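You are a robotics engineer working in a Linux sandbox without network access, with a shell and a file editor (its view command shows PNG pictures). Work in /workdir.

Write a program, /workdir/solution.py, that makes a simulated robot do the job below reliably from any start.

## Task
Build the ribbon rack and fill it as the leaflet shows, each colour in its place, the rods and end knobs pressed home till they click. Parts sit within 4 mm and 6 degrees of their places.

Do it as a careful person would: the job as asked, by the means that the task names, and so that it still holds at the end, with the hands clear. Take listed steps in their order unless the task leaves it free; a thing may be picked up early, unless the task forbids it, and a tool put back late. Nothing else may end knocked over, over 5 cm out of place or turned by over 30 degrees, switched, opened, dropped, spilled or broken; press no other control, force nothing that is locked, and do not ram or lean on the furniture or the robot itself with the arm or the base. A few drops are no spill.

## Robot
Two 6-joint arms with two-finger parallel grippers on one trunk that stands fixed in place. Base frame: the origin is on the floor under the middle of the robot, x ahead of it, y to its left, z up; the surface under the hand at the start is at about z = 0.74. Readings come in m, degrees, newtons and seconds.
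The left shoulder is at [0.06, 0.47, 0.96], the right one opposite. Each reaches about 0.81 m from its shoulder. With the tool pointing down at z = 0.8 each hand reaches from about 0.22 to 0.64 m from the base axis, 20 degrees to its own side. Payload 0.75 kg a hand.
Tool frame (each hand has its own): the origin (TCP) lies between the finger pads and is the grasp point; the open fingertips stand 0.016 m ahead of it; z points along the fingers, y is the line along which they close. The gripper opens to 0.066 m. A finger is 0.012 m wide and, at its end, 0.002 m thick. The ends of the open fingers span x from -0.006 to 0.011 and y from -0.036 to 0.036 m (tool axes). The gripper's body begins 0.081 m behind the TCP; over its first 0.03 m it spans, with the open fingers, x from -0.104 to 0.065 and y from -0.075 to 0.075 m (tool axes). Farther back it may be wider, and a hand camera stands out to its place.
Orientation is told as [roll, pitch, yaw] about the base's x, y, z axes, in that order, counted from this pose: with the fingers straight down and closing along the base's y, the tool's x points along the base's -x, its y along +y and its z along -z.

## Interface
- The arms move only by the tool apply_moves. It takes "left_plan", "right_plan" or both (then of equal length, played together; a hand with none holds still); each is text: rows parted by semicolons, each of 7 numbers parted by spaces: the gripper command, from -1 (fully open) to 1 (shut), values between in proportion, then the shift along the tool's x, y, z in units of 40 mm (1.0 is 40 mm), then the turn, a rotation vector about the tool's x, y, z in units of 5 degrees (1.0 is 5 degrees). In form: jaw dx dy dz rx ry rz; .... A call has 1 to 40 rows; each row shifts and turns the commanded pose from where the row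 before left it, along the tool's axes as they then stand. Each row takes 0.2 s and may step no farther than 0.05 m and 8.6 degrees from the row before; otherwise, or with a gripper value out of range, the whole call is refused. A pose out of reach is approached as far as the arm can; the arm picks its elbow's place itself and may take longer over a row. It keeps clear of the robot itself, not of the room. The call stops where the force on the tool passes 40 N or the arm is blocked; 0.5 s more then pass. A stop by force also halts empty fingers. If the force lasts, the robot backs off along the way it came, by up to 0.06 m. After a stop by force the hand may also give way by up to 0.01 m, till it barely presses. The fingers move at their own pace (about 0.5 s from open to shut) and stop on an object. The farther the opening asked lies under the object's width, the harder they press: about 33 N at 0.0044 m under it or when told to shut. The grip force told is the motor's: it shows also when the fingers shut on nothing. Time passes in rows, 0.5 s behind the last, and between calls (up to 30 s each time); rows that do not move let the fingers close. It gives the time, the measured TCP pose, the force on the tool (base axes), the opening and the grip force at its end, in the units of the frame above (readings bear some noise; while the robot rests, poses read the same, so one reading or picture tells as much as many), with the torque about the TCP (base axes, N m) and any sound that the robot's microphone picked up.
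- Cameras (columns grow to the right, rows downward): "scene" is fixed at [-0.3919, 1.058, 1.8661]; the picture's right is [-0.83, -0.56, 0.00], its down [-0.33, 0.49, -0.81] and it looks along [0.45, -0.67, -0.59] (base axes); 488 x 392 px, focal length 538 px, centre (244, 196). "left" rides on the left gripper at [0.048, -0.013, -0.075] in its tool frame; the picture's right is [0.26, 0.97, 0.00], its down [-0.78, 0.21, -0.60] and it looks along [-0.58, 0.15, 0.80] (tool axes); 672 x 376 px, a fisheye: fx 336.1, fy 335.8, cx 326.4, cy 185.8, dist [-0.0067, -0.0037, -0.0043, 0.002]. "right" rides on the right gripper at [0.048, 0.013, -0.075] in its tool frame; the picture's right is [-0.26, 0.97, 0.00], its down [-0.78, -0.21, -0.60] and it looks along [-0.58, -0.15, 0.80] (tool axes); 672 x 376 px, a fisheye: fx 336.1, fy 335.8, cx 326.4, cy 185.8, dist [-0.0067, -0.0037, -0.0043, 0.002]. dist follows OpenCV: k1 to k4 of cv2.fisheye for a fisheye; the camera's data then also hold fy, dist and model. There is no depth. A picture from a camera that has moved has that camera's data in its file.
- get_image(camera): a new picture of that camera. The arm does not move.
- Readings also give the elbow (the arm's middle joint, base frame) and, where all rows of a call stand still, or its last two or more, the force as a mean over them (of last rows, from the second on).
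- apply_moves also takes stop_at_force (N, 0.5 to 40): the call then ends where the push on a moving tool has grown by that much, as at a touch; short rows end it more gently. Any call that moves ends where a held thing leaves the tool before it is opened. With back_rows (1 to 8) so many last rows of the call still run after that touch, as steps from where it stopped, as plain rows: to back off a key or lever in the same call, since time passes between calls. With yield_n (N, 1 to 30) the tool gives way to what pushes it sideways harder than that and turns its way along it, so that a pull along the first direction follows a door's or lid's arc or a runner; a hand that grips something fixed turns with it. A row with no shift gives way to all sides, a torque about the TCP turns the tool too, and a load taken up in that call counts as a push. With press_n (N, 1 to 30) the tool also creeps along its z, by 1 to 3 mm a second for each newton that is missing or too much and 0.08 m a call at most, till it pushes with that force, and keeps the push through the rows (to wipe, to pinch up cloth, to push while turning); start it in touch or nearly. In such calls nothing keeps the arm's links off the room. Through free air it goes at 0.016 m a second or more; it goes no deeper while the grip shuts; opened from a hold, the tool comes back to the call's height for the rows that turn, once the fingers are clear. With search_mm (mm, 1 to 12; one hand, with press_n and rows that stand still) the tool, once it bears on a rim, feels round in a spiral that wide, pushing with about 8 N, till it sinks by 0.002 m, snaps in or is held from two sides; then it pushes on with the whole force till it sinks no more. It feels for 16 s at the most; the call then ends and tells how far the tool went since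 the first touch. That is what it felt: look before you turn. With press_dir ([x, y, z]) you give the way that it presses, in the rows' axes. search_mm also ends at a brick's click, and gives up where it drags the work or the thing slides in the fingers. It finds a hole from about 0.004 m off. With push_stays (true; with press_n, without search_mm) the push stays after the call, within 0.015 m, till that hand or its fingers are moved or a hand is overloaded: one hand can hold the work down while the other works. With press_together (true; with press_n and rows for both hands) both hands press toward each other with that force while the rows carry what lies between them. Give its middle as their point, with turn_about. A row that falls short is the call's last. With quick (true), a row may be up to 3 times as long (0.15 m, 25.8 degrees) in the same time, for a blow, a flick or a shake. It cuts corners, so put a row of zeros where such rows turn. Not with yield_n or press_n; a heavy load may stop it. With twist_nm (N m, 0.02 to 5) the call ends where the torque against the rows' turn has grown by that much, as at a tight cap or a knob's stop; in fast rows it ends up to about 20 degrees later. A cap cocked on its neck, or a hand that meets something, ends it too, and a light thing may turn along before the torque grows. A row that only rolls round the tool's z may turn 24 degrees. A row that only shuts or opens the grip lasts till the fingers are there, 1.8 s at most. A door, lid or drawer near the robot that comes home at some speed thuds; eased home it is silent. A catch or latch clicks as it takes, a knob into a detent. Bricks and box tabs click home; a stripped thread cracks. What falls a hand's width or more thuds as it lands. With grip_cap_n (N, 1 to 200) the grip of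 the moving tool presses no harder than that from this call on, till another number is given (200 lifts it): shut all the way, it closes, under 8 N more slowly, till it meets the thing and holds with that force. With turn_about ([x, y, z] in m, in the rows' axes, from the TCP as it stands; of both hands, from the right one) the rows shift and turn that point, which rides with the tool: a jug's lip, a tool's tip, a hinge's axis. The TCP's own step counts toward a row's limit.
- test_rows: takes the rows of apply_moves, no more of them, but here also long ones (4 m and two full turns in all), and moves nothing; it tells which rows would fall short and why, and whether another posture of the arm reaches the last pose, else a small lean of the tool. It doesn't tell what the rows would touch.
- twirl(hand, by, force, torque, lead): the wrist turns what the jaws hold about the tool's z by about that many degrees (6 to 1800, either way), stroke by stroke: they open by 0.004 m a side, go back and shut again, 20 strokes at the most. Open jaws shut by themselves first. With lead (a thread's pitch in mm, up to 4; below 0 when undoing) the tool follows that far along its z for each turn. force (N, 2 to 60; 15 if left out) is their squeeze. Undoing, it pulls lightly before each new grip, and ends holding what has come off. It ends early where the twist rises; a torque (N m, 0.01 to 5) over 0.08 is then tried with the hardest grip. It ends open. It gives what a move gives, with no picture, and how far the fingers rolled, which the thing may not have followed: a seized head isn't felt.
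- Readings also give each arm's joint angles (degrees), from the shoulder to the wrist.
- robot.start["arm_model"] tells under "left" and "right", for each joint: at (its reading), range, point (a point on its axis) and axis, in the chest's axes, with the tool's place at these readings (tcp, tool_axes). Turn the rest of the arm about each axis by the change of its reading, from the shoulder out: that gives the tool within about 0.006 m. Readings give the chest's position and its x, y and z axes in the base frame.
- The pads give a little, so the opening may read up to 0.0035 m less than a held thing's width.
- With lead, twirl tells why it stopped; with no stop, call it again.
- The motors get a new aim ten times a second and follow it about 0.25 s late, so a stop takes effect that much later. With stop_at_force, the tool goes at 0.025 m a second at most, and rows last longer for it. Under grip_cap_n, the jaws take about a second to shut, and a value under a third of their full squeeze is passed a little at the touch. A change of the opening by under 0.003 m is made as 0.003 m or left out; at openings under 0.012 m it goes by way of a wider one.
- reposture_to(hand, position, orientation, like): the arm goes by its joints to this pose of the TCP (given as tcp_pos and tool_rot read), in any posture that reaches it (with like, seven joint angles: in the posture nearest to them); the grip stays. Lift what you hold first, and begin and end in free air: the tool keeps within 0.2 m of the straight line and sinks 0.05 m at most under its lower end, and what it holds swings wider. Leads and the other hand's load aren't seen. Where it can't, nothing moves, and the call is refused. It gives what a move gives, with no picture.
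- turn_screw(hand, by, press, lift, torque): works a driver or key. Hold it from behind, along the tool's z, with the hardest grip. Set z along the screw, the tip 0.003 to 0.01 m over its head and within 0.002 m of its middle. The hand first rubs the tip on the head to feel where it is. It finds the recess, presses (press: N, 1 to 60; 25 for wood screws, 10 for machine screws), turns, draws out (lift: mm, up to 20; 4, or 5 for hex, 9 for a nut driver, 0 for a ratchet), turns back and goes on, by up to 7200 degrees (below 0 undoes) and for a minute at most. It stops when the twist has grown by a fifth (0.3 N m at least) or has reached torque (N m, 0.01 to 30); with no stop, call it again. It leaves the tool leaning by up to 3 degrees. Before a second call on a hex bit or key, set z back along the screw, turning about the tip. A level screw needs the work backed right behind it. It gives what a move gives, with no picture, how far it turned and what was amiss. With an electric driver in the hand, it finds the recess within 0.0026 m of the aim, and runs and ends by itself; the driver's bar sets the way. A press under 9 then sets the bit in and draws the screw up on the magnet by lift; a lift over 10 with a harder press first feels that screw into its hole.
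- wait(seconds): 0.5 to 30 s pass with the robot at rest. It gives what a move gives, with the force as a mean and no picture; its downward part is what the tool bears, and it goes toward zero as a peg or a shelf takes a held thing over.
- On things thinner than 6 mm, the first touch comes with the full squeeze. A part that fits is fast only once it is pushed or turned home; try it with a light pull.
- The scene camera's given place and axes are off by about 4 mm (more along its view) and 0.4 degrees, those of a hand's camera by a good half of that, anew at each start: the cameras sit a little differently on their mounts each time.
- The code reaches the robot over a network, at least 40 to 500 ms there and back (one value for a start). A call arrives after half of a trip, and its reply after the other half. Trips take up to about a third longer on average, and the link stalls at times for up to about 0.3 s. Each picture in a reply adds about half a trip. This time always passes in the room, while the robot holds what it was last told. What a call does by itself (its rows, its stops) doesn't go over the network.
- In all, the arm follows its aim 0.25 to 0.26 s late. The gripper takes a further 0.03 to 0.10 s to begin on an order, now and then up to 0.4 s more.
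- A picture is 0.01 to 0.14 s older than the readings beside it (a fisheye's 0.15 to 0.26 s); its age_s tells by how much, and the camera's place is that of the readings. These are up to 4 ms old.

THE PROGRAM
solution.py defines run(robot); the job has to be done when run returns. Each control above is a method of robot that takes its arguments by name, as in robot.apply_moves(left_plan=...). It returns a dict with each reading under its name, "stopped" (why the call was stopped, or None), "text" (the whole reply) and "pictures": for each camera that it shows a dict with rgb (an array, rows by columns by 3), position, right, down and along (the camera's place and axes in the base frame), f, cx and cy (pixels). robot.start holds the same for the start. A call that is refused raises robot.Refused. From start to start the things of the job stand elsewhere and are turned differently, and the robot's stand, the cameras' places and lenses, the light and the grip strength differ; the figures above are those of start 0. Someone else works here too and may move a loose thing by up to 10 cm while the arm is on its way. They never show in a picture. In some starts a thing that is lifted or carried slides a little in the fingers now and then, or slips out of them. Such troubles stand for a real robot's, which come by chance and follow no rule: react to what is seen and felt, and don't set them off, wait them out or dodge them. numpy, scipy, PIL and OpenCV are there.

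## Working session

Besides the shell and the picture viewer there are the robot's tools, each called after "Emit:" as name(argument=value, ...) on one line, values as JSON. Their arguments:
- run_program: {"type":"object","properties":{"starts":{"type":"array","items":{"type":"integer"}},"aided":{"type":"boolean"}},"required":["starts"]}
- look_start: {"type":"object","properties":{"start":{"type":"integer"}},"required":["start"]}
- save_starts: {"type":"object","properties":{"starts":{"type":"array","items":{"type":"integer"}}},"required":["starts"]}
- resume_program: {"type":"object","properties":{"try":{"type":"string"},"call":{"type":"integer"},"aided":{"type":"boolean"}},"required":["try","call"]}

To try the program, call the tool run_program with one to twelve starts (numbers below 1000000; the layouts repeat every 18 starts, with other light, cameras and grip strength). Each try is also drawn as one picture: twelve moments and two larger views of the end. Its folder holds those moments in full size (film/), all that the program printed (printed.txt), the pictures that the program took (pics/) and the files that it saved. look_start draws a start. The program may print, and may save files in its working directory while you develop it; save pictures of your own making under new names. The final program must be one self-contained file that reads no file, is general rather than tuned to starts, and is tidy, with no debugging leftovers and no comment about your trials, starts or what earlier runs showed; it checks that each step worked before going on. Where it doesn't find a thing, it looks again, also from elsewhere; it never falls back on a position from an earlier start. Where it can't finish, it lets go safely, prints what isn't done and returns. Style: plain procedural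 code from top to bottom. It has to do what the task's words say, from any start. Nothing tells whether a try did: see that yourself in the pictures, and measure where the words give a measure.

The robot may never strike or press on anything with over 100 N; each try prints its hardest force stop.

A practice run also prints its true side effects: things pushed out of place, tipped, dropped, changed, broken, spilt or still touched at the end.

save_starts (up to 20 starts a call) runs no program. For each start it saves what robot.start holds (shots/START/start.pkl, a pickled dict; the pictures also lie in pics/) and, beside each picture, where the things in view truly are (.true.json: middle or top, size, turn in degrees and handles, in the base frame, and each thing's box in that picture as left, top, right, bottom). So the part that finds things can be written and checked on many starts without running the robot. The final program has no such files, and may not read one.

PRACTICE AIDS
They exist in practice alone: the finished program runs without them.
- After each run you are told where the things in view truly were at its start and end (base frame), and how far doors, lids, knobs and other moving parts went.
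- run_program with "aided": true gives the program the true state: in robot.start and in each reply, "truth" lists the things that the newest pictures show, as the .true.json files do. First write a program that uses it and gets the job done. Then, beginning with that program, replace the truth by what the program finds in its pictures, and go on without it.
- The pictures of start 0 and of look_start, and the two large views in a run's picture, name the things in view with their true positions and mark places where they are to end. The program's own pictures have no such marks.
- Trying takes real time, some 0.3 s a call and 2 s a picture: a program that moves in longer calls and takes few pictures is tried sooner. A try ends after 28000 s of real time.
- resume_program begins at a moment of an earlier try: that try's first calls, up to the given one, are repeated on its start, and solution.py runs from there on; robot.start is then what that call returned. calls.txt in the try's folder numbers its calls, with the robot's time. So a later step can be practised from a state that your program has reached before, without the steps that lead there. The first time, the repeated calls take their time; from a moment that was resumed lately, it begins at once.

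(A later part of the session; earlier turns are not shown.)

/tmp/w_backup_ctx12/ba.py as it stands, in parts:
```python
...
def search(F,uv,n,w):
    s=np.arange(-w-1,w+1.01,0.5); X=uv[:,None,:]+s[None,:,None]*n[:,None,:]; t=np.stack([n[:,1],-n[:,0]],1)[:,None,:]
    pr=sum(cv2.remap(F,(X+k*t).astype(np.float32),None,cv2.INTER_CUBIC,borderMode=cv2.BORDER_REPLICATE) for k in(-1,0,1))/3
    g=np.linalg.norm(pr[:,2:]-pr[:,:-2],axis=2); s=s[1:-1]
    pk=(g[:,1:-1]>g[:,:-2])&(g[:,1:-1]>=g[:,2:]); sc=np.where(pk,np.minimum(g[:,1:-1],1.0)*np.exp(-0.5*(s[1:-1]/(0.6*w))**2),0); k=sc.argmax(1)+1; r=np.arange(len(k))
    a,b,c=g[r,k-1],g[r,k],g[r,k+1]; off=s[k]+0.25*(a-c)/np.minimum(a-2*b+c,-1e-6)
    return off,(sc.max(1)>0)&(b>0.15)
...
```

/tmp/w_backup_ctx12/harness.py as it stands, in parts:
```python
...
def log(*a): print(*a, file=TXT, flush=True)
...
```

```bash
cd /workdir && sed -n 789,835p runs/030_start267/log.txt | cut -c1-250; ls runs/030_start267/film; cat w/sh.py
```

```text
step left knob 3 merit 0.74 G [ -0.   5.  12. 116. 116. -21.] q [ 41.  41.  88.  21.  37. -54.]
  #577 l t1096 n6 at [424. 113. 831.] err [-1.1 -0.2 -1.6  0.1  0.3 -0.2] F [2.8, -3.4, -3.3] gap 42.2 g 0.1
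  #578 l see mat:110/1.00 base:64/0.88 bar:57/1.00 up:50/1.00 knob3:42/0.90
  #579 l t1098 n2 at [428.  99. 794.] err [ 0.3 -0.8 -0.1  0.2  0.1 -0. ] F [-4.1, 3.1, 2.0] gap 42.2 g 0.0
  #580 l see mat:81/0.99 base:48/0.75 bar:59/1.00 up:36/1.00 knob3:48/0.90
  #581 l t1100 n3 at [429.  91. 771.] err [-0.3 -0.4 -0.4  0.1  0.1  0. ] F [-4.4, 3.2, 1.9] gap 42.2 g 0.2
  #582 l t1102 n0 at [430.  91. 771.] err  F [-2.7, 2.3, 0.9] gap 24.7 g 33.4
  #583 l t1104 n4 at [430.  91. 810.] err [-0.3  0.  -0.8  0.1  0.1 -0.1] F [-0.5, 0.1, -3.1] gap 24.7 g 33.0
step right knob 3 merit 0.57 G [   6.  -13.    0.   19. -118. -118.] q [45. 24. 77. 34. 54. 25.]
  #584 r t1108 n15 at [ 391.  -50. 1050.] err [-1.  -0.3 -0.4 -0.1  0.   0.3] F [-4.9, -4.7, -2.1] gap 42.0 g 0.1
  #585 l t1112 n8 at [392.  12. 999.] err [ 2.1  0.7  3.7 -0.3 -0.1 -0. ] F [4.0, -3.8, -2.0] gap 24.7 g 32.7
  #586 l see knob3:23/1.00
  #587 r see mat:34/1.00 base:43/1.00 bar:20/0.85 up:43/0.84 rod2:7/0.90 knob1:13/1.00 knob2:20/0.90 knob3:32/0.97 s1:7/1.00 s2:26/0.92 s3:15/1.00 s4:27/1.00 s5:30/1.00 s6:9/1.00 s7:6/1.00 s8:15/1.00 s9:16/0.50 s10:15/1.00 s11:22/0.86 s12:17/1.00
  #588 r t1114 n3 at [ 392.  -22. 1023.] err [-1.4 -0.1  0.2 -0.2  0.2  0.1] F [-0.1, -0.1, 2.1] gap 42.0 g 0.1
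  #589 r see mat:30/0.97 base:78/0.83 bar:38/0.84 up:46/1.00 rod2:13/0.94 knob2:14/0.86 knob3:34/0.91 s2:12/1.00 s3:32/1.00 s4:18/1.00 s5:16/1.00 s6:23/0.96 s7:9/1.00 s8:0/0.00 s9:6/0.50 s10:18/0.89 s11:15/1.00
  #590 r t1117 n3 at [ 393.   -6. 1005.] err [-0.2 -0.6 -0.3  0.2  0.2 -0.1] F [-4.0, -3.3, 0.7] gap 42.0 g 0.1
  #591 r t1119 n0 at [ 394.   -5. 1005.] err  F [-4.0, -3.3, -0.5] gap 25.0 g 33.6
  #592 l t1120 n0 at [392.  14. 999.] err  F [2.3, -1.5, -2.3] gap 35.8 g 0.1
  #593 l t1122 n4 at [ 394.   61. 1015.] err [ 1.9 -0.4 -0.6 -0.1  0.1  0.2] F [5.1, -3.2, -0.9] gap 35.8 g 0.0
== held knob 3 call 593
  #594 r t1126 n10 at [ 301. -360. 1032.] err [ 0.7 -0.1  2.3  0.1 -0.1  0.1] F [4.0, 1.8, 0.4] gap 25.0 g 33.0
  #595 l t1131 n15 at [359. -56. 979.] err [-0.2  0.2 -0.2 -0.1  0.1 -0.2] F [-3.1, 8.4, -2.6] gap 65.8 g 0.1
  #596 l see mat:29/0.97 tray:60/1.00 base:62/0.98 up:60/0.95 rod2:5/1.00 rod3:9/0.34 knob2:14/0.86 s1:18/0.94 s3:22/0.95 s4:16/1.00 s5:16/0.94 s7:30/0.93 s10:15/0.73 s12:19/1.00
  #597 STOP stopped in row 3 (right hand): the held thing left the tool; the commanded pose is now the measured one heard: thud
TROUBLE knob 3 the knob 3 has slipped from the fingers
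  #598 l t1137 n12 at [ 300.  361. 1036.] err [ 0.5  1.1  6.  -1.4 -1.  -0. ] F [3.7, -2.1, 1.0] gap 65.8 g 0.1
  #599 r t1139 n2 at [ 300. -360. 1033.] err [ 0.1 -0.2  3.3  0.5 -0.8 -0.2] F [4.1, 0.6, 1.9] gap 0.0 g 23.9
  #600 r t1141 n4 at [ 270. -231. 1011.] err [-2.2  0.2 -1.  -0.2 -0.1  0.4] F [-2.6, -3.7, -1.1] gap 66.0 g 0.0
  #601 r see mat:20/1.00 tray:108/1.00 base:103/0.49 up:41/0.98 rod3:5/1.00 knob1:24/0.92 knob2:20/1.00 s1:2/0.50 s2:11/1.00 s3:17/0.82 s4:18/0.89 s5:17/0.94 s6:7/0.86 s7:18/1.00 s8:32/0.84 s9:18/1.00 s10:27/0.93 s11:9/0.67 s12:41/0.88
  #602 r t1143 n3 at [ 269. -185.  972.] err [-0.2 -0.4  0.7 -0.1  0.   0.2] F [-1.8, -4.2, -0.5] gap 66.0 g 0.1
  #603 r see mat:9/1.00 tray:103/1.00 base:105/1.00 up:51/0.96 rod3:7/0.86 knob1:24/1.00 knob2:27/0.96 s1:2/0.50 s2:14/0.93 s3:20/0.90 s4:19/0.95 s5:20/0.95 s6:2/0.50 s7:19/1.00 s8:33/0.91 s9:20/0.90 s10:30/0.97 s11:6/1.00 s12:40/0.88
  #604 r t1146 n5 at [ 248. -362.  972.] err [ 0.8 -0.4  0.5 -0.2  0.1 -0.1] F [3.9, 3.6, -0.2] gap 66.0 g 0.0
  #605 r see tray:145/1.00 base:59/0.97 up:9/0.67 rod3:5/1.00 knob2:8/0.88 s12:17/0.76
  #605 r see try knob 3 5 [ 297. -509.  759.   -0.    0. -100.] tray:145/1.00 base:59/0.97 up:9/0.78 rod3:5/1.00 knob2:8/0.88 knob3:18/0.67 s12:17/0.76
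  #606 r t1150 n8 at [ 293. -442.  949.] err [ 0.3  0.7  0.9 -0.2 -0.  -0.2] F [4.4, 0.1, 1.1] gap 66.0 g 0.1
  #607 r see mat:10/0.70 tray:112/1.00 base:106/0.96 bar:14/1.00 up:46/0.77 rod3:6/1.00 knob1:18/1.00 knob2:18/1.00 s1:1/0.00 s2:12/0.75 s3:12/0.42 s4:12/0.83 s5:12/0.67 s6:12/0.58 s7:9/0.44 s8:24/0.96 s9:13/0.69 s10:24/0.83 s11:12/0.17 s12:31/0.74
  #607 r see try knob 3 5 [ 327. -318.  755.  -91.   -2.   -2.] mat:10/0.70 tray:110/1.00 base:106/0.96 bar:14/1.00 up:46/0.79 rod3:6/1.00 knob1:18/1.00 knob2:17/0.98 knob3:21/0.67 s1:1/0.00 s2:12/0.75 s3:12/0.42 s4:12/0.83 s5:12/0.58 s6:12/0.58 s7:9
  #608 r t1157 n15 at [ 201. -282.  946.] err [ 1.8 -0.8 -1.9 -0.4  0.3 -0.1] F [1.0, 1.6, 1.2] gap 66.0 g 0.1
  #609 r see tray:148/1.00 base:30/0.40 knob1:29/0.93 s2:14/1.00 s3:1/0.00 s4:10/1.00 s5:5/1.00 s8:38/0.84 s9:18/0.94 s10:13/1.00 s11:1/1.00
  #609 r see try knob 3 5 [ 322. -300.  759.    3.    0.   -4.] tray:145/1.00 base:30/0.40 knob1:29/0.93 knob3:22/0.73 s2:14/1.00 s3:1/0.00 s4:10/1.00 s5:5/1.00 s8:38/0.84 s9:18/0.94 s10:13/1.00 s11:1/1.00
  #610 r t1161 n5 at [ 293. -301.  866.] err [ 1.2  0.5 -0.1  0.   0.  -0.4] F [-4.5, -1.9, 1.2] gap 66.0 g 0.0
  #611 r see tray:167/1.00 base:67/0.99 knob1:16/1.00 knob3:31/0.45 s8:16/1.00 s9:2/0.50
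  #611 r see try knob 3 5 [ 325. -306.  759.    0.    0. -100.] tray:178/1.00 base:67/0.97 knob1:16/1.00 knob3:32/0.59 s8:16/1.00 s9:2/0.50
  #612 r t1166 n9 at [ 308. -328.  866.] err [ 0.1 -0.7 -0.1 -0.   0.3 -0.1] F [2.2, 0.9, -2.2] gap 66.0 g 0.1
  #613 r see tray:103/1.00 base:88/0.97 knob1:32/1.00 s2:10/0.70 s8:31/0.84 s9:11/0.82 s10:9/1.00 s11:1/0.00
  #613 r see try knob 3 5 [ 325. -311.  760.    2.    2.   82.] tray:103/1.00 base:88/0.97 knob1:32/1.00 knob3:33/0.67 s2:10/0.70 s8:31/0.87 s9:11/0.82 s10:9/1.00 s11:1/0.00
  #614 r t1170 n8 at [ 308. -435.  941.] err [ 0.6 -0.1 -0.4 -0.  -0.1  0. ] F [0.7, 1.2, -3.0] gap 66.0 g 0.0
00_0s.png
01_59s.png
02_104s.png
03_168s.png
04_238s.png
05_367s.png
06_508s.png
07_755s.png
08_890s.png
09_1098s.png
10_1287s.png
11_1583s.png
"""sh.py RUN cols scale call.. : overlays of a run's pictures -> a.png"""
import sys,glob,pickle,cv2,numpy as np
from mont import mont
run=glob.glob(f'/workdir/runs/{sys.argv[1]}*')[0]; L={e['n']:e for e in pickle.load(open(run+'/log.pkl','rb'))}
sc=float(sys.argv[3]); ims=[]
for a in sys.argv[4:]:
    n=int(a.rstrip('p')); e=L[n]; im=cv2.resize(cv2.imread(f'{run}/v{n:04d}.png'),None,fx=sc,fy=sc,interpolation=cv2.INTER_CUBIC)
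    if not a.endswith('p'):
      for m in e.get('marks',{}).values():
        for u0,u1,k,g in m: cv2.circle(im,(int((u0+.5)*sc*8-4),int((u1+.5)*sc*8-4)),8,((0,255,0) if k!=1 else (255,255,0)) if g else ((0,0,255) if k!=1 else (255,0,255)),-1,cv2.LINE_AA,3)
    if e['hand']!='scene': im=cv2.rotate(im,cv2.ROTATE_180)
    cv2.putText(im,f"{n} {e['hand']}",(5,18),0,0.6,(0,255,255),1); ims.append(im)
mont(ims,'/workdir/w/a.png',int(sys.argv[2]),1)
```

```bash
cd /workdir/w && python3 sh.py 030_start267 3 0.95 601p 605p 607p 609p 611p 613p 615p 617p 619p; grep -E "see try" ../runs/030_start267/log.txt | sed -n '/knob 3/p' | cut -c1-75 | head -40
```

```text
  #605 r see try knob 3 5 [ 297. -509.  759.   -0.    0. -100.] tray:145/1.
  #607 r see try knob 3 5 [ 327. -318.  755.  -91.   -2.   -2.] mat:10/0.70
  #609 r see try knob 3 5 [ 322. -300.  759.    3.    0.   -4.] tray:145/1.
  #611 r see try knob 3 5 [ 325. -306.  759.    0.    0. -100.] tray:178/1.
  #613 r see try knob 3 5 [ 325. -311.  760.    2.    2.   82.] tray:103/1.
  #615 r see try knob 3 5 [ 299. -514.  758.   -2.    0.   -8.] tray:195/1.
  #617 r see try knob 3 5 [ 326. -310.  759.    0.    0.  -10.] tray:121/1.
  #619 r see try knob 3 5 [ 583. -363.  755.   90.    0.    0.] tray:116/1.
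  #621 r see try knob 3 5 [ 676. -217.  753.    0.    0.    0.] tray:89/1.0
  #623 r see try knob 3 5 [ 372. -531.  759.    0.    0.    0.] tray:44/1.0
  #625 r see try knob 3 5 [361. -88. 781.   0.   0.   0.] mat:30/1.00 base:
  #627 r see try knob 3 5 [ 480. -544.  759.    0.    0.  -10.] tray:68/1.0
  #629 r see try knob 3 5 [674.  -2. 753.   0.   0.  60.] mat:30/0.97 tray:
  #631 l see try knob 3 5 [431. 276. 759.   0.   0. -50.] mat:59/0.98 base:
  #633 l see try knob 3 5 [492. 123. 759.   0.   0. -30.] mat:126/0.99 base
  #635 l see try knob 3 5 [334. 300. 753.   0.   0.  80.] mat:66/0.98 bar:1
  #637 l see try knob 3 5 [518. 302. 755.  90.   0.   0.] mat:21/1.00
  #651 r see try knob 3 5 [ 325. -311.  759.    0.    0. -100.] f1:77/0.83 
  #653 r see try knob 3 5 [ 328. -319.  759.    0.    0.   80.] mat:7/0.86 
  #655 r see try knob 3 5 [ 324. -304.  760.    0.    3.  171.] tray:143/1.
  #657 r see try knob 3 5 [ 326. -306.  759.    0.    0.  170.] tray:187/1.
  #659 r see try knob 3 5 [ 328. -319.  759.    0.    0. -100.] tray:113/1.
  #661 r see try knob 3 5 [ 326. -315.  759.    0.    0.   90.] tray:84/1.0
  #663 r see try knob 3 5 [ 301. -516.  759.    0.    0.  170.] tray:165/1.
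  #665 r see try knob 3 5 [ 587. -348.  759.    0.    0.  170.] tray:94/1.0
  #667 r see try knob 3 5 [ 676. -246.  753.    0.    0. -160.] tray:128/1.
  #670 r see try knob 3 5 [ 369.  -85.  781.    0.    0. -160.] mat:33/1.00
  #672 r see try knob 3 5 [ 295. -526.  759.   -2.  -14.  172.] tray:108/1.
  #674 r see try knob 3 5 [ 303. -518.  759.    0.    0.  170.] tray:158/0.
  #676 r see try knob 3 5 [ 299. -516.  759.    0.    0.   80.] tray:93/1.0
  #678 r see try knob 3 5 [ 674.   -1.  753.    0.    0. -120.] mat:27/0.96
  #680 r see try knob 3 5 [ 557. -560.  759.    3.    0.   -4.] tray:53/1.0
  #682 r see try knob 3 5 [ 558. -550.  759.    0.   -0.  180.] tray:91/1.0
  #684 r see try knob 3 5 [ 560. -559.  759.    0.    0.  -10.] tray:79/1.0
  #686 l see try knob 3 5 [ 268.   26.  781.    0.    0. -170.] mat:86/1.00
  #688 l see try knob 3 5 [512. 104. 759.   0.   0. -10.] mat:111/1.00 base
  #690 l see try knob 3 5 [358. 297. 753.   0.   0.  20.] mat:24/1.00 bar:2
  #692 l see try knob 3 5 [541. 296. 759.   0.   0.   0.] mat:24/1.00
  #706 r see try knob 3 5 [ 560. -547.  759.    0.    0.    0.] tray:106/1.
  #708 r see try knob 3 5 [ 559. -557.  759.    2.   -0.  -10.] tray:73/1.0
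```

View /workdir/w/a.png

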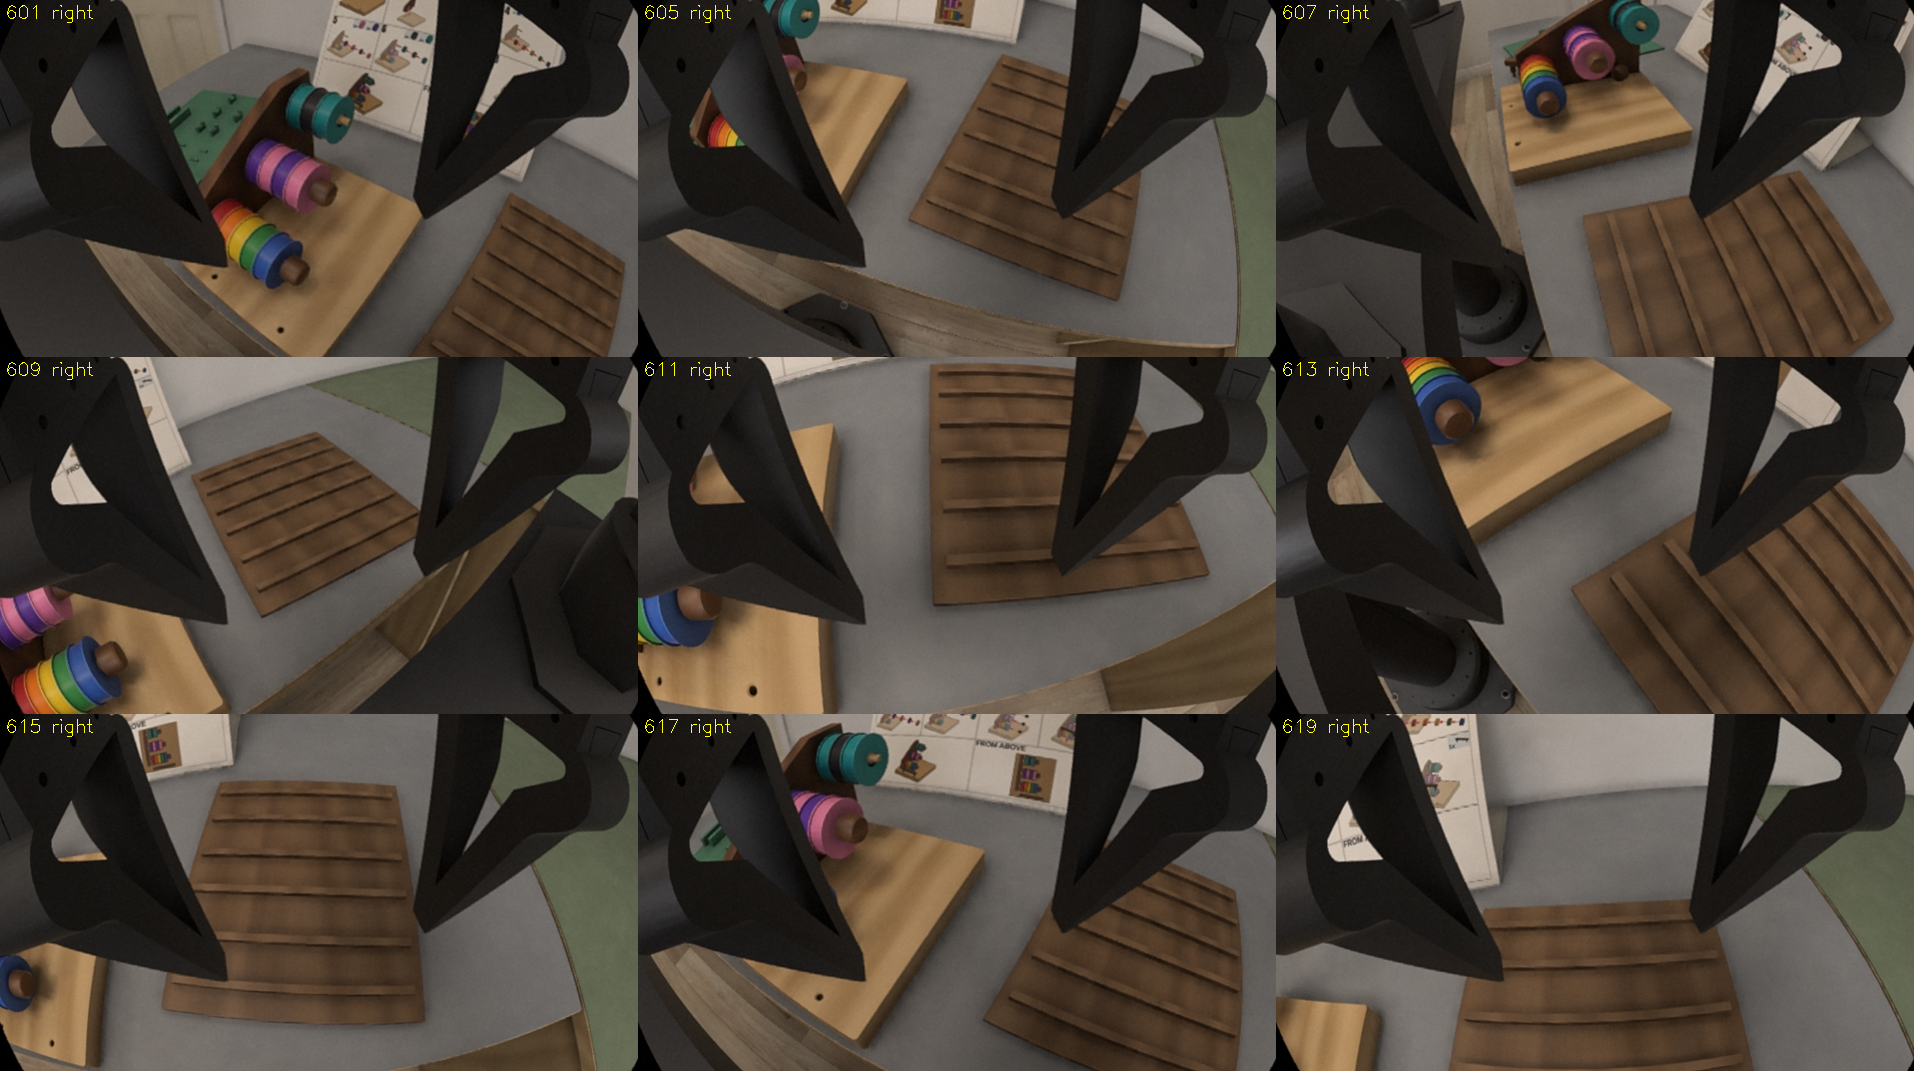

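```bash
cd /workdir && for f in runs/0[2-3]*/log.txt; do n=$(grep -cE "left the tool|has slipped" $f); [ $n -gt 0 ] && echo $f && grep -E -B3 "left the tool" $f | cut -c1-170 | grep -vE " see " | head -8; done; ls -d runs/0[2-3]* | sed 's/_.*//' | uniq -c
```

```text
runs/023_start3/log.txt
== held upright call 70
  #71 r t121 n7 at [ 324. -167.  931.] err [-0.1 -0.9 -0.   0.  -0.2 -0. ] F [1.1, -0.2, 3.5] gap 66.0 g 0.0
  #73 STOP stopped in row 5 (left hand): the held thing left the tool; the commanded pose is now the measured one
runs/028_start261/log.txt
  #142 r t264 n3 at [ 382.  -22. 1001.] err [ 3.8 -1.8  1.2  0.   0.  -0.7] F [-3.8, -6.8, 0.9] gap 28.3 g 0.0
  #143 r t266 n0 at [ 381.  -21. 1001.] err  F [-4.0, -7.9, 1.9] gap 10.8 g 33.3
  #144 STOP stopped in row 2 (right hand): the held thing left the tool; the commanded pose is now the measured one heard: thud
runs/030_start267/log.txt
  #594 r t1126 n10 at [ 301. -360. 1032.] err [ 0.7 -0.1  2.3  0.1 -0.1  0.1] F [4.0, 1.8, 0.4] gap 25.0 g 33.0
  #595 l t1131 n15 at [359. -56. 979.] err [-0.2  0.2 -0.2 -0.1  0.1 -0.2] F [-3.1, 8.4, -2.6] gap 65.8 g 0.1
  #597 STOP stopped in row 3 (right hand): the held thing left the tool; the commanded pose is now the measured one heard: thud
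      4 runs/020
      4 runs/022
      6 runs/023
      4 runs/024
      1 runs/025
     12 runs/026
     12 runs/027
     12 runs/028
     12 runs/029
     12 runs/030
```

```bash
cd /workdir/w && cat p6_plan.py p7_grasp.py
```

```text
# ---------------------------------------------------------------- free space

def depths(solid, points):
    """About how far points, in a solid's frame, lie outside it."""
    if "planes" in solid:
        return (points @ solid["planes"].T - solid["offsets"]).max(1)
    along = (points - solid["start"]) @ solid["axis"]
    across = np.linalg.norm(points - solid["start"] - np.outer(along, solid["axis"]), axis=1)
    return np.maximum(across - solid["radius"], np.maximum(-along, along - solid["length"]))


def skin(form):
    """Points spread over a shape's surface."""
    if "skin" not in form:
        found = []
        for solid in form["solids"]:
            cell, corners = np.clip(solid["reach"] / 6, 4 * MM, 14 * MM), solid["corners"]
            parts = np.linspace(0, 1, int(2 * solid["reach"] / cell) + 2)[:, None, None, None]
            points = np.vstack([corners, (corners[:, None] * parts + corners * (1 - parts)).reshape(-1, 3)])
            points = points[depths(solid, points) > -MM]
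            found.append(points[np.unique((points / cell).round(), axis=0, return_index=True)[1]])
        form["skin"] = np.vstack(found)
    return form["skin"]


def solids_of(parts):
    """The solids of some shapes at their poses, each with the room's pose in its frame; their middles and reaches."""
    found = [(solid, inverse(T), apply(T, solid["centre"])) for form, T in parts for solid in form["solids"]]
    return found, np.array([middle for _, _, middle in found]), np.array([solid["reach"] for solid, _, _ in found])


def obstacles(hand, but=()):
    """The solids that a hand has to keep clear of."""
    return solids_of([(thing["shape"], where(name)) for name, thing in things.items()
                      if thing["shape"] and not lost(name) and not riding(name, hand) and name not in but])


def hand_points(hand, opening, loaded=False):
    """Points of a hand and, if loaded, of what it holds, in the tool's frame."""
    points = [skin(things[hand]["shape"])]
    points += [skin(things[f"{hand} finger {side}"]["shape"]) + Y * side * opening / 2 for side in (-1, 1)]
    points += [apply(thing["pose"], skin(thing["shape"])) for name, thing in things.items()
               if loaded and thing["parent"] == hand and not name.startswith(hand)]
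    return np.vstack(points)


def clearance(points, around, enough=0.03, floor=TABLE):
    """How far points of the room stay from the table and from some obstacles, up to enough."""
    solids, middles, reaches = around
    least = min(enough, points[:, 2].min() - floor)
    outside = np.maximum(np.maximum(points.min(0) - middles, middles - points.max(0)), 0)
    for k in np.flatnonzero(np.linalg.norm(outside, axis=1) < reaches + enough):
        least = min(least, depths(solids[k][0], apply(solids[k][1], points)).min())
    return least


def arm_gap(hand, T, other_tool):
    """The distance between the middle lines of the two forearms and wrists, with the tools at these poses."""
    lines, parts = [], np.linspace(0, 1, 8)[:, None]
    for one, P in ((hand, T), (OTHER[hand], other_tool)):
        elbow, wrist = links(one, joints_for(one, P))[1][2:4]
        lines.append(np.vstack([wrist + (end - wrist) * parts for end in (elbow, apply(P, -0.08 * Z))]))
    return np.linalg.norm(lines[0][:, None] - lines[1], axis=2).min()


def raised(hand, T, height):
    """A pose lifted to a height, and drawn toward the shoulder where the arm needs that."""
    T = moved(T, Z * max(0, height - T[2, 3]))
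    inward = unit((shoulder(hand) - T[:3, 3]) * [1, 1, 0])
    return next((P for P in (moved(T, inward * k * 0.01) for k in range(20)) if ease(hand, P) > 2), T)


def route(hand, T, opening):
    """The lowest path to a pose that keeps well clear of everything."""
    here, around = where(hand), obstacles(hand)
    points, best = hand_points(hand, opening, True), None
    away = []
    if not held_by(hand) and clearance(apply(here, points), around) < 6 * MM:
        away = [P for P in line(here, here @ shift(0, 0, -35), 18) if ease(hand, P) > -4]
        here = away[-1] if away else here
    wanted = min([0.02] + [clearance(apply(P, points), around) - 2 * MM for P in (here, T)])
    gap = min([0.165] + [arm_gap(hand, P, where(OTHER[hand])) - 5 * MM for P in (here, T)])
    for height in (0, 0.86, 0.91, 0.96, 1.01, 1.06)[3 * any(map(lost, HOLDERS)):]:
        over = [raised(hand, P, height) if P[2, 3] < height else P for P in (here, T)]
        path = sweep(hand, *over)
        path = line(here, over[0], 35) * (over[0] is not here) + path + line(over[1], T, 35) * (over[1] is not T)
        checks = [blend(A, B, part) for A, B in zip([here] + path, path) for part in (0.5, 1)]
        spare = min(clearance(apply(P, points), around) - min(0.02, wanted + 0.15 * min(apart(P, here)[0], apart(P, T)[0]))
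                    for P in checks)
        spare = min([spare] + [(arm_gap(hand, P, where(OTHER[hand])) - gap) / 2 for P in path])
        if best is None or spare > best[0]:
            best = spare, path
        if spare >= 0:
            break
    return away + best[1]


def travel(goals, openings=None):
    """Takes hands to their goals through free space."""
    openings = openings or {}
    drive({hand: route(hand, T, max(arms[hand]["gap"], openings.get(hand, 0))) for hand, T in goals.items()}, openings)
    for hand, T in goals.items():
        if apart(where(hand), T)[0] > 0.03:
            raise Trouble(f"the {hand} hand has not got where it should")


def make_room(hand):
    """Takes a hand up to its own side."""
    T = tool_pose([0.3, -0.36 * SIDE[hand], 1.03], 20 * SIDE[hand], 10)
    if apart(where(hand), T)[0] > 0.03:
        travel({hand: T})


def clear_way(hand, T):
    """Takes the other hand away if it is near the way to a pose."""
    if min(arm_gap(hand, P, where(OTHER[hand])) for P in sweep(hand, where(hand), T)[1:] + [T]) < 0.2:
        make_room(OTHER[hand])


def gaze(target, distance, azimuth, slant):
    """The tool's pose at which its camera has a target in the clear part of its picture."""
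    R = tool_pose(target, azimuth, slant - 27)
    return R @ pose(None, -turn(Y, -27) @ Z * distance) @ shift(-48, 0, 75)


def bearing(hand, point):
    """The direction in which a point lies from a hand's shoulder."""
    way = point - shoulder(hand)
    return np.arctan2(way[1], way[0]) / DEG


def hand_solids(hand, G, opening):
    """A hand's solids as obstacles, with its tool at G."""
    parts = [(things[hand]["shape"], G)]
    parts += [(things[f"{hand} finger {side}"]["shape"], G @ pose(None, Y * side * opening / 2)) for side in (-1, 1)]
    return solids_of(parts)


def in_the_way(eye, target, around):
    """Whether an obstacle stands between an eye and a point, some way short of that point."""
    ray, length = unit(target - eye)[None], np.linalg.norm(target - eye) - 0.035
    return any(crosses(solid, apply(T, eye), ray @ T[:3, :3].T, np.array([length]))[0] for solid, T, _ in around[0])


def plan_gaze(hand, target, distance, azimuth, slant, other_tools=()):
    """A pose with a clear view of a target, near to the wanted one. other_tools: where the other hand will be."""
    other = OTHER[hand]
    groups = [obstacles(hand, [name for name in things if other_tools and riding(name, other)])]
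    groups += [hand_solids(other, T, OPEN) for T in other_tools]
    points, best = hand_points(hand, arms[hand]["gap"], True), (0, None)
    for cost, further, swung, tilted in sorted((further / 0.5 + abs(swung) / 200 + abs(tilted) / 120, further, swung, tilted)
                                               for further in (0, 0.05, 0.11) for swung in range(-90, 91, 15)
                                               for tilted in (-30, -15, 0, 12)):
        T = gaze(target, distance + further, azimuth + swung, slant + tilted)
        worth = min(ease(hand, T) / 15, 1) * np.exp(-cost)
        if worth > best[0]:
            worth *= min([(clearance(apply(T, points), group, 0.05) - 0.02) / 0.03 for group in groups]
                         + [(arm_gap(hand, T, P) - 0.16) / 0.05 for P in other_tools])
        if worth > best[0]:
            worth *= 0.3 if any(in_the_way(apply(T, [0.048, 0, -0.075]), target, group) for group in groups) else 1
            best = max(best, (worth, T), key=lambda option: option[0])
    if best[1] is None:
        raise Trouble(f"the {hand} hand finds no place to look from")
    return best[1]


# ---------------------------------------------------------------- grasps
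# A grasp is the tool's pose in a part's frame. A style is a grasp with the part's width there and a cost;
# it stands for all the grasps that the part's symmetries make of it.

ROLLS = [pose(turn(Y, angle)) for angle in range(0, 360, 10)]
RELEASE = 10 * MM      # by so much the fingers open to let go


def style(place, yaw, lean, depth, width, cost, side=np.eye(4), play=17, last=True):
    """place: the point between the pads, in mm; depth: how far that lies ahead of the TCP; last: the part may
    be put in its place by this grasp."""
    G = shift(*place) @ side @ tool_pose((0, 0, 0), yaw, lean) @ shift(-2.5, 0, -depth)
    return {"grasp": G, "width": width * MM, "opening": min(OPEN, (width + play) * MM), "cost": cost + depth / 80, "last": last}


def styles(name):
    """The ways to hold a part, those that put it in its place first, and its symmetries."""
    if name in SPOOLS:
        return ([style((0, 0, 0), 90, lean, depth, 55.4, abs(lean - 15) / 200)
                 for lean, depth in ((0, 1), (12, 1), (22, 1), (22, 6), (45, 11), (60, 11))],
                ROLLS + [R @ pose(turn(X, 180)) for R in ROLLS])
    if name in KNOBS:
        both = [(-1, 20, 8), (-1, 20, 12), (-1, 35, 8), (-1, 35, 13), (-1, 50, 10), (-1, 50, 14)]
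        return ([style((0, y, 0), yaw, lean, depth, 25.6, abs(lean - 35) / 300, last=yaw > 0)
                 for yaw, more in ((90, [(-3, 50, 12), (-2, 62, 13), (-2, 72, 12)]),
                                   (-90, [(-1, 0, 11), (4, 0, 13), (3, 10, 12), (3, 20, 12), (2, 62, 13), (2, 72, 12)]))
                 for y, lean, depth in both + more]
                + [style((0, 0, z), yaw, 0, 11, 17.8, 0.3, play=14, last=False) for yaw in (0, 180) for z in (0, 3)]), ROLLS
    if name in RODS:
        end = ROD_ENDS[RODS.index(name)]
        return ([style((0, -18, 0), 90, lean, depth, 11.4, abs(35 - lean) / 200) for lean, depth in ((20, 8), (35, 9), (50, 11))]
                + [style((0, -4, 0), -90, lean, depth, 21.4, 0, last=False) for lean, depth in ((0, 5), (15, 5), (30, 7), (15, 10))]
                + [style((0, -s, 0), yaw, lean, depth, 11.4, abs(30 - lean) / 200, last=False) for s in (37, end - 37)
                   for yaw in (90, -90) for lean, depth in ((0, 11), (20, 11), (35, 6))]), ROLLS
    if name == "upright":
        return [style((12, 0, 85), 0, lean, 3, 18.8, abs(lean - 25) / 200, play=26)
                for lean in (0, 15, 25, 35, 45)], [np.eye(4)]
    return ([style((0, -56, 0), 90, lean, 8, 13.8, max(0, lean - 20) / 50) for lean in (0, 12, 24, 37)]
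            + [style((0, y, 0), 90, lean, 8, 13.8, 0, last=False) for y, leans in
               ((-56, (-15, 50)), (0, (0, 20, 40)), (56, (-45, -30, -15, 0, 15, 30))) for lean in leans]
            + [style((0, y, 0), yaw, lean, depth, 13.8, depth / 20 - 0.5, pose(turn(Y, 90)), play, False)
               for y in (-24, 24) for yaw in (90, -90) for lean in (0, 20, 40) for depth, play in ((11, 12), (14.5, 9))]
            ), [np.eye(4), pose(turn(Z, 180))]


def merit(hand, T, points, around):
    """From below 0 (not possible) to 1: how well a tool pose, and the way to it along the fingers, suits a hand."""
    eased = ease(hand, T)
    if eased > 0:
        eased = min(eased, ease(hand, T @ shift(0, 0, -50)) + 5)
    if eased <= 0:
        return -1
    clear = min(clearance(apply(T @ shift(0, 0, -back), points), around, 0.012) + back * 0.1 * MM for back in (0, 20, 45))
    roots = clearance(apply(T, points[points[:, 2] < -0.03]), around)
    return min(eased / 30, 1) ** 0.5 * np.clip(min((clear - 0.5 * MM) / (4 * MM), (roots - 4 * MM) / (12 * MM)), -1, 1)


def grasp_options(hand, name, poses, ways, play=OPEN):
    """For each of some styles, with the part at the first of some poses and the fingers open by no more than
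    some play: its merit and its best grasp. The part passes through the other poses."""
    T, before = poses[0], {key: things[name][key] for key in ("parent", "pose")}
    things[name].update(parent=None, pose=T)
    around, beside = (obstacles(hand, family(OTHER[hand]) + but) for but in ([], [name]))
    things[name].update(before)
    options, symmetries = [], styles(name)[1]
    for way in ways:
        points, shut = (hand_points(hand, gap) for gap in (min(way["opening"], way["width"] + play), way["width"]))
        best = -1, way["grasp"]
        for G in sorted((S @ way["grasp"] for S in symmetries), key=lambda G: (T @ G)[2, 2]):
            most = np.exp(-way["cost"] - 0.4 * (1 + (T @ G)[2, 2]))
            if most > best[0] and (T @ G)[2, 2] < -0.2:
                worth = min(merit(hand, T @ G, points, around), clearance(apply(T @ G, shut), beside, 4 * MM) / (4 * MM) + 0.1)
                if most * worth > best[0]:
                    worth = min([worth] + [2 * merit(hand, P @ G, shut, beside) for P in poses[1:]])
                    best = max(best, (most * worth, G), key=lambda option: option[0])
        options.append(dict(way, merit=best[0], grasp=best[1]))
    return options


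def wrist_of(G):
    return G[:3, 3] - G[:3, 2] * HAND_LENGTH


def meeting(grasps):
    """The best pose in the air for a part that both hands hold by these grasps, and its merit."""
    across = unit(wrist_of(grasps["right"]) - wrist_of(grasps["left"]))
    normal = unit(np.cross(grasps["left"][:3, 2] + grasps["right"][:3, 2], across))
    own = np.column_stack([np.cross(across, normal), across, normal])
    level = np.column_stack([-Z, -Y, np.cross(Z, Y)])
    poses = [pose(turn(Y, -ahead) @ turn(Z, yaw) @ turn(X, bank) @ level @ own.T, [x, 0, 0.99])
             for x in (0.33, 0.39) for ahead in (0, 25) for yaw in (-30, 0, 30) for bank in (-15, 15)]
    merits = [min(ease(hand, T @ G @ shift(0, 0, -back)) for hand, G in grasps.items() for back in (0, 70)) for T in poses]
    return poses[int(np.argmax(merits))], max(merits) / 30


def plan_passing(name, giver, starts, ends, least):
    """The best way, if better than least, to pass a part from one of some grasps to one of some others."""
    taker, up, best = OTHER[giver], pose(None, 2 * Z), (least, None)
    for a in sorted(starts, key=lambda way: -way["merit"]):
        around = hand_solids(giver, up @ a["grasp"], a["width"] + 0.008)
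        for b in sorted(ends, key=lambda way: -way["merit"]):
            points = hand_points(taker, b["opening"])
            most = 0.6 * min(a["merit"], b["merit"]) + 0.05 * (a["merit"] + b["merit"])
            for G in (S @ b["grasp"] for S in styles(name)[1][::2 if name != "bar" else 1]):
                if (most <= best[0] or min(a["merit"], b["merit"]) <= 0 or G[:3, 2] @ a["grasp"][:3, 2] < -0.5
                        or np.linalg.norm(wrist_of(G) - wrist_of(a["grasp"])) < 0.19):
                    continue
                clear = clearance(apply(up @ G, points), around)
                bodies = clearance(apply(up @ G, points[points[:, 2] < -0.04]), around, 0.05)
                worth = most * min(1, clear / (5 * MM), (bodies - 0.01) / 0.03)
                if worth > best[0]:
                    T, room = meeting({giver: a["grasp"], taker: G})
                    if worth * min(room, 1) > best[0]:
                        best = worth * min(room, 1), [(giver, a, a["grasp"], None), (taker, dict(b, grasp=G), b["grasp"], T)]
    return best


def plan_carry(name, goals, hands, start=None):
    """How to get a part, from where it is or from a start, to its goals in one of these hands: a list of steps,
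    each a hand, a style with the grasp to take, the grasp as it is counted from then on, and the pose at which
    the part is passed over. Also gives whether these steps get that far; if not, they only change the hold."""
    ways, holder = styles(name)[0], things[name]["parent"] if start is None else None
    ends = {hand: grasp_options(hand, name, goals, [way for way in ways if way["last"]], RELEASE) for hand in hands}
    if holder in HANDS:
        gap = arms[holder]["gap"]
        held = {"grasp": on(name, holder), "width": gap, "opening": min(OPEN, gap + RELEASE), "cost": 0, "merit": 1}
        starts = {holder: [held], OTHER[holder]: []}
        direct = [(holder, held, grasp_options(holder, name, goals, [held])[0])] * (holder in hands)
    else:
        starts = {hand: grasp_options(hand, name, [where(name) if start is None else start], ways) for hand in HANDS}
        direct = [(hand, a, b) for hand in hands for a, b in zip(starts[hand], ends[hand])]
    best = max([(0.02, None)] + [(min(a["merit"], b["merit"]), [(hand, a, b["grasp"], None)]) for hand, a, b in direct],
               key=lambda plan: plan[0])
    for taker in hands if best[0] < 0.3 else ():
        best = max(best, plan_passing(name, OTHER[taker], starts[OTHER[taker]], ends[taker], best[0]), key=lambda plan: plan[0])
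    if best[1]:
        return best[1], True
    if holder in HANDS:
        best = plan_passing(name, holder, [held], [dict(way, merit=np.exp(-way["cost"])) for way in ways], 0.02)
    else:
        best = max([best] + [(a["merit"], [(hand, a, a["grasp"], None)]) for hand in HANDS for a in starts[hand]],
                   key=lambda plan: plan[0])
    return best[1] or [], False


def resting_poses(hand):
    """Free poses on the table at which a hand can leave what it holds, the best first."""
    name, around = held_by(hand), obstacles(hand, family(OTHER[hand]))
    G, points, own = on(name, hand), hand_points(hand, arms[hand]["gap"] + RELEASE), skin(things[name]["shape"])
    spots = [world["middle"] + [x, y, 0] for x in np.arange(-0.13, 0.14, 0.04) for y in np.arange(-0.52, 0.53, 0.04)]
    spots = [spot for spot in spots if clearance(spot[None] + Z * 4 * MM, around, 0.05, 0) > 0.035]
    options = []
    for rest, _ in rests(name):
        rest = min((rest @ S for S in styles(name)[1]), key=lambda T: (T @ G)[2, 2])
        for yaw in range(0, 360, 45):
            poses = [pose(turn(Z, yaw), spot) @ rest for spot in spots]
            worths = [min(merit(hand, T @ G, points, around), clearance(apply(T, own), around, 0.03, 0) / 0.03) for T in poses]
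            options.append((max(worths), poses[int(np.argmax(worths))]))
    return [T for worth, T in sorted(options, key=lambda option: -option[0]) if worth > 0.15]


def plan_brace(spot, other_tool):
    """The left tool's pose on the upright at which its shut fingertips bear on the back, at or near a spot.
    other_tool: where the right hand will be."""
    U, points = where("upright"), hand_points("left", 0)
    around = obstacles("left", family("right") + ["upright"])
    other = hand_solids("right", other_tool, arms["right"]["gap"])
    plate, roots, best = things["upright"]["shape"]["solids"][0], points[points[:, 2] < -0.03], (0, None)
    for lower in (0, 0.02, 0.04, 0.06):
        for yaw in range(-135, -29, 15):
            for lean in (45, 55, 65, 75):
                T = tool_pose((0, 0, 0), yaw, lean)
                turned = apply(T, points)
                tip = turned[np.argmin(turned[:, 1] + 9 * (points[:, 2] < 0.01))]
                T = moved(T, np.array([spot[0], UPRIGHT_HALF * MM, spot[2] - lower]) - tip)
                most = np.exp(-abs(yaw + 90) / 300 - lower / 0.04)
                if most > best[0] and spot[2] - lower > 0.025:
                    worth = min(merit("left", U @ T, points, around), depths(plate, apply(T, roots)).min() / 0.02,
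                                (clearance(apply(U @ T, roots), other, 0.06) - 0.01) / 0.03)
                    best = max(best, (most * worth, T), key=lambda option: option[0])
    if best[1] is None:
        raise Trouble("the left hand cannot get behind the upright")
    return best[1]
```

```bash
cd /workdir && cat > w/t49.py <<'E'
import glob,re,numpy as np
ys=[];lifts={}
for f in sorted(glob.glob('runs/02[7-9]*/log.txt')+glob.glob('runs/03*/log.txt')):
    L=open(f).read().split('\n')
    for i,l in enumerate(L):
        m=re.match(r'\s+placed spool (\d+) \S+ \[([^\]]*)\]',l)
        if m:
            v=[float(x) for x in m.group(2).split()]; ys.append(v[1])
            if v[1]<-2.5: print(f[5:17],l[:70], L[i-3][6:60])
        if l.startswith('step'):
            name=' '.join(l.split()[2:4]).split(' merit')[0].split()[0]
            for k in range(i+1,min(i+14,len(L))):
                if ' n0 ' in L[k]:
                    if ' n0 ' not in L[k+1] and 'err [' in L[k+1]:
                        e=[float(x) for x in re.search(r'err \[([^\]]*)\]',L[k+1]).group(1).split()]
                        lifts.setdefault(name,[]).append(np.linalg.norm(e[:3]))
                    break
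                if L[k].startswith(('step','TROUBLE')): break
print(len(ys),np.percentile(ys,[0,0.5,2,10,50,90,100]))
for n,v in lifts.items(): print(n,len(v),np.percentile(v,[50,90,99,100]).round(1))
E
python3 w/t49.py
```

```text
027_start238    placed spool 1 101/0.75 [ 0.1 -3.  -1.9 -0.3 -0.   0.5] base [430.5  r t672 n0 at [516. -36. 881.] err  F [-3.2, -2.3, -1.
028_start262    placed spool 3 95/0.89 [-0.2 -2.6 -1.8  0.3  0.   0.5] base [415.    r t468 n0 at [433.   6. 853.] err  F [-3.2, -4.9, 0.5
028_start266    placed spool 3 97/0.88 [ 0.1 -2.6 -1.8  1.4  0.  -2.3] base [391.3   r t620 n0 at [399.  62. 852.] err  F [-1.4, -1.1, 0.2
029_start252    placed spool 9 95/0.84 [ 0.2 -2.8 -1.9  0.6  0.   0.5] base [396.    r t454 n0 at [335. -62. 815.] err  F [0.1, -1.6, -0.1
030_start292    placed spool 9 97/0.87 [ 0.3 -5.1 -1.8  0.3 -0.   0.5] base [415.9   r t511 n0 at [353. -55. 817.] err  F [0.4, 0.6, 0.5] 
556 [-5.1   -2.645 -2.3   -1.5   -0.6    0.3    1.2  ]
upright 49 [1.6 2.6 2.9 3.1]
rod 143 [1.3 2.4 3.7 4.1]
spool 558 [ 1.4  2.5  3.4 18.6]
knob 136 [1.4 2.4 3.3 3.7]
bar 41 [1.4 2.2 3.  3.3]
```

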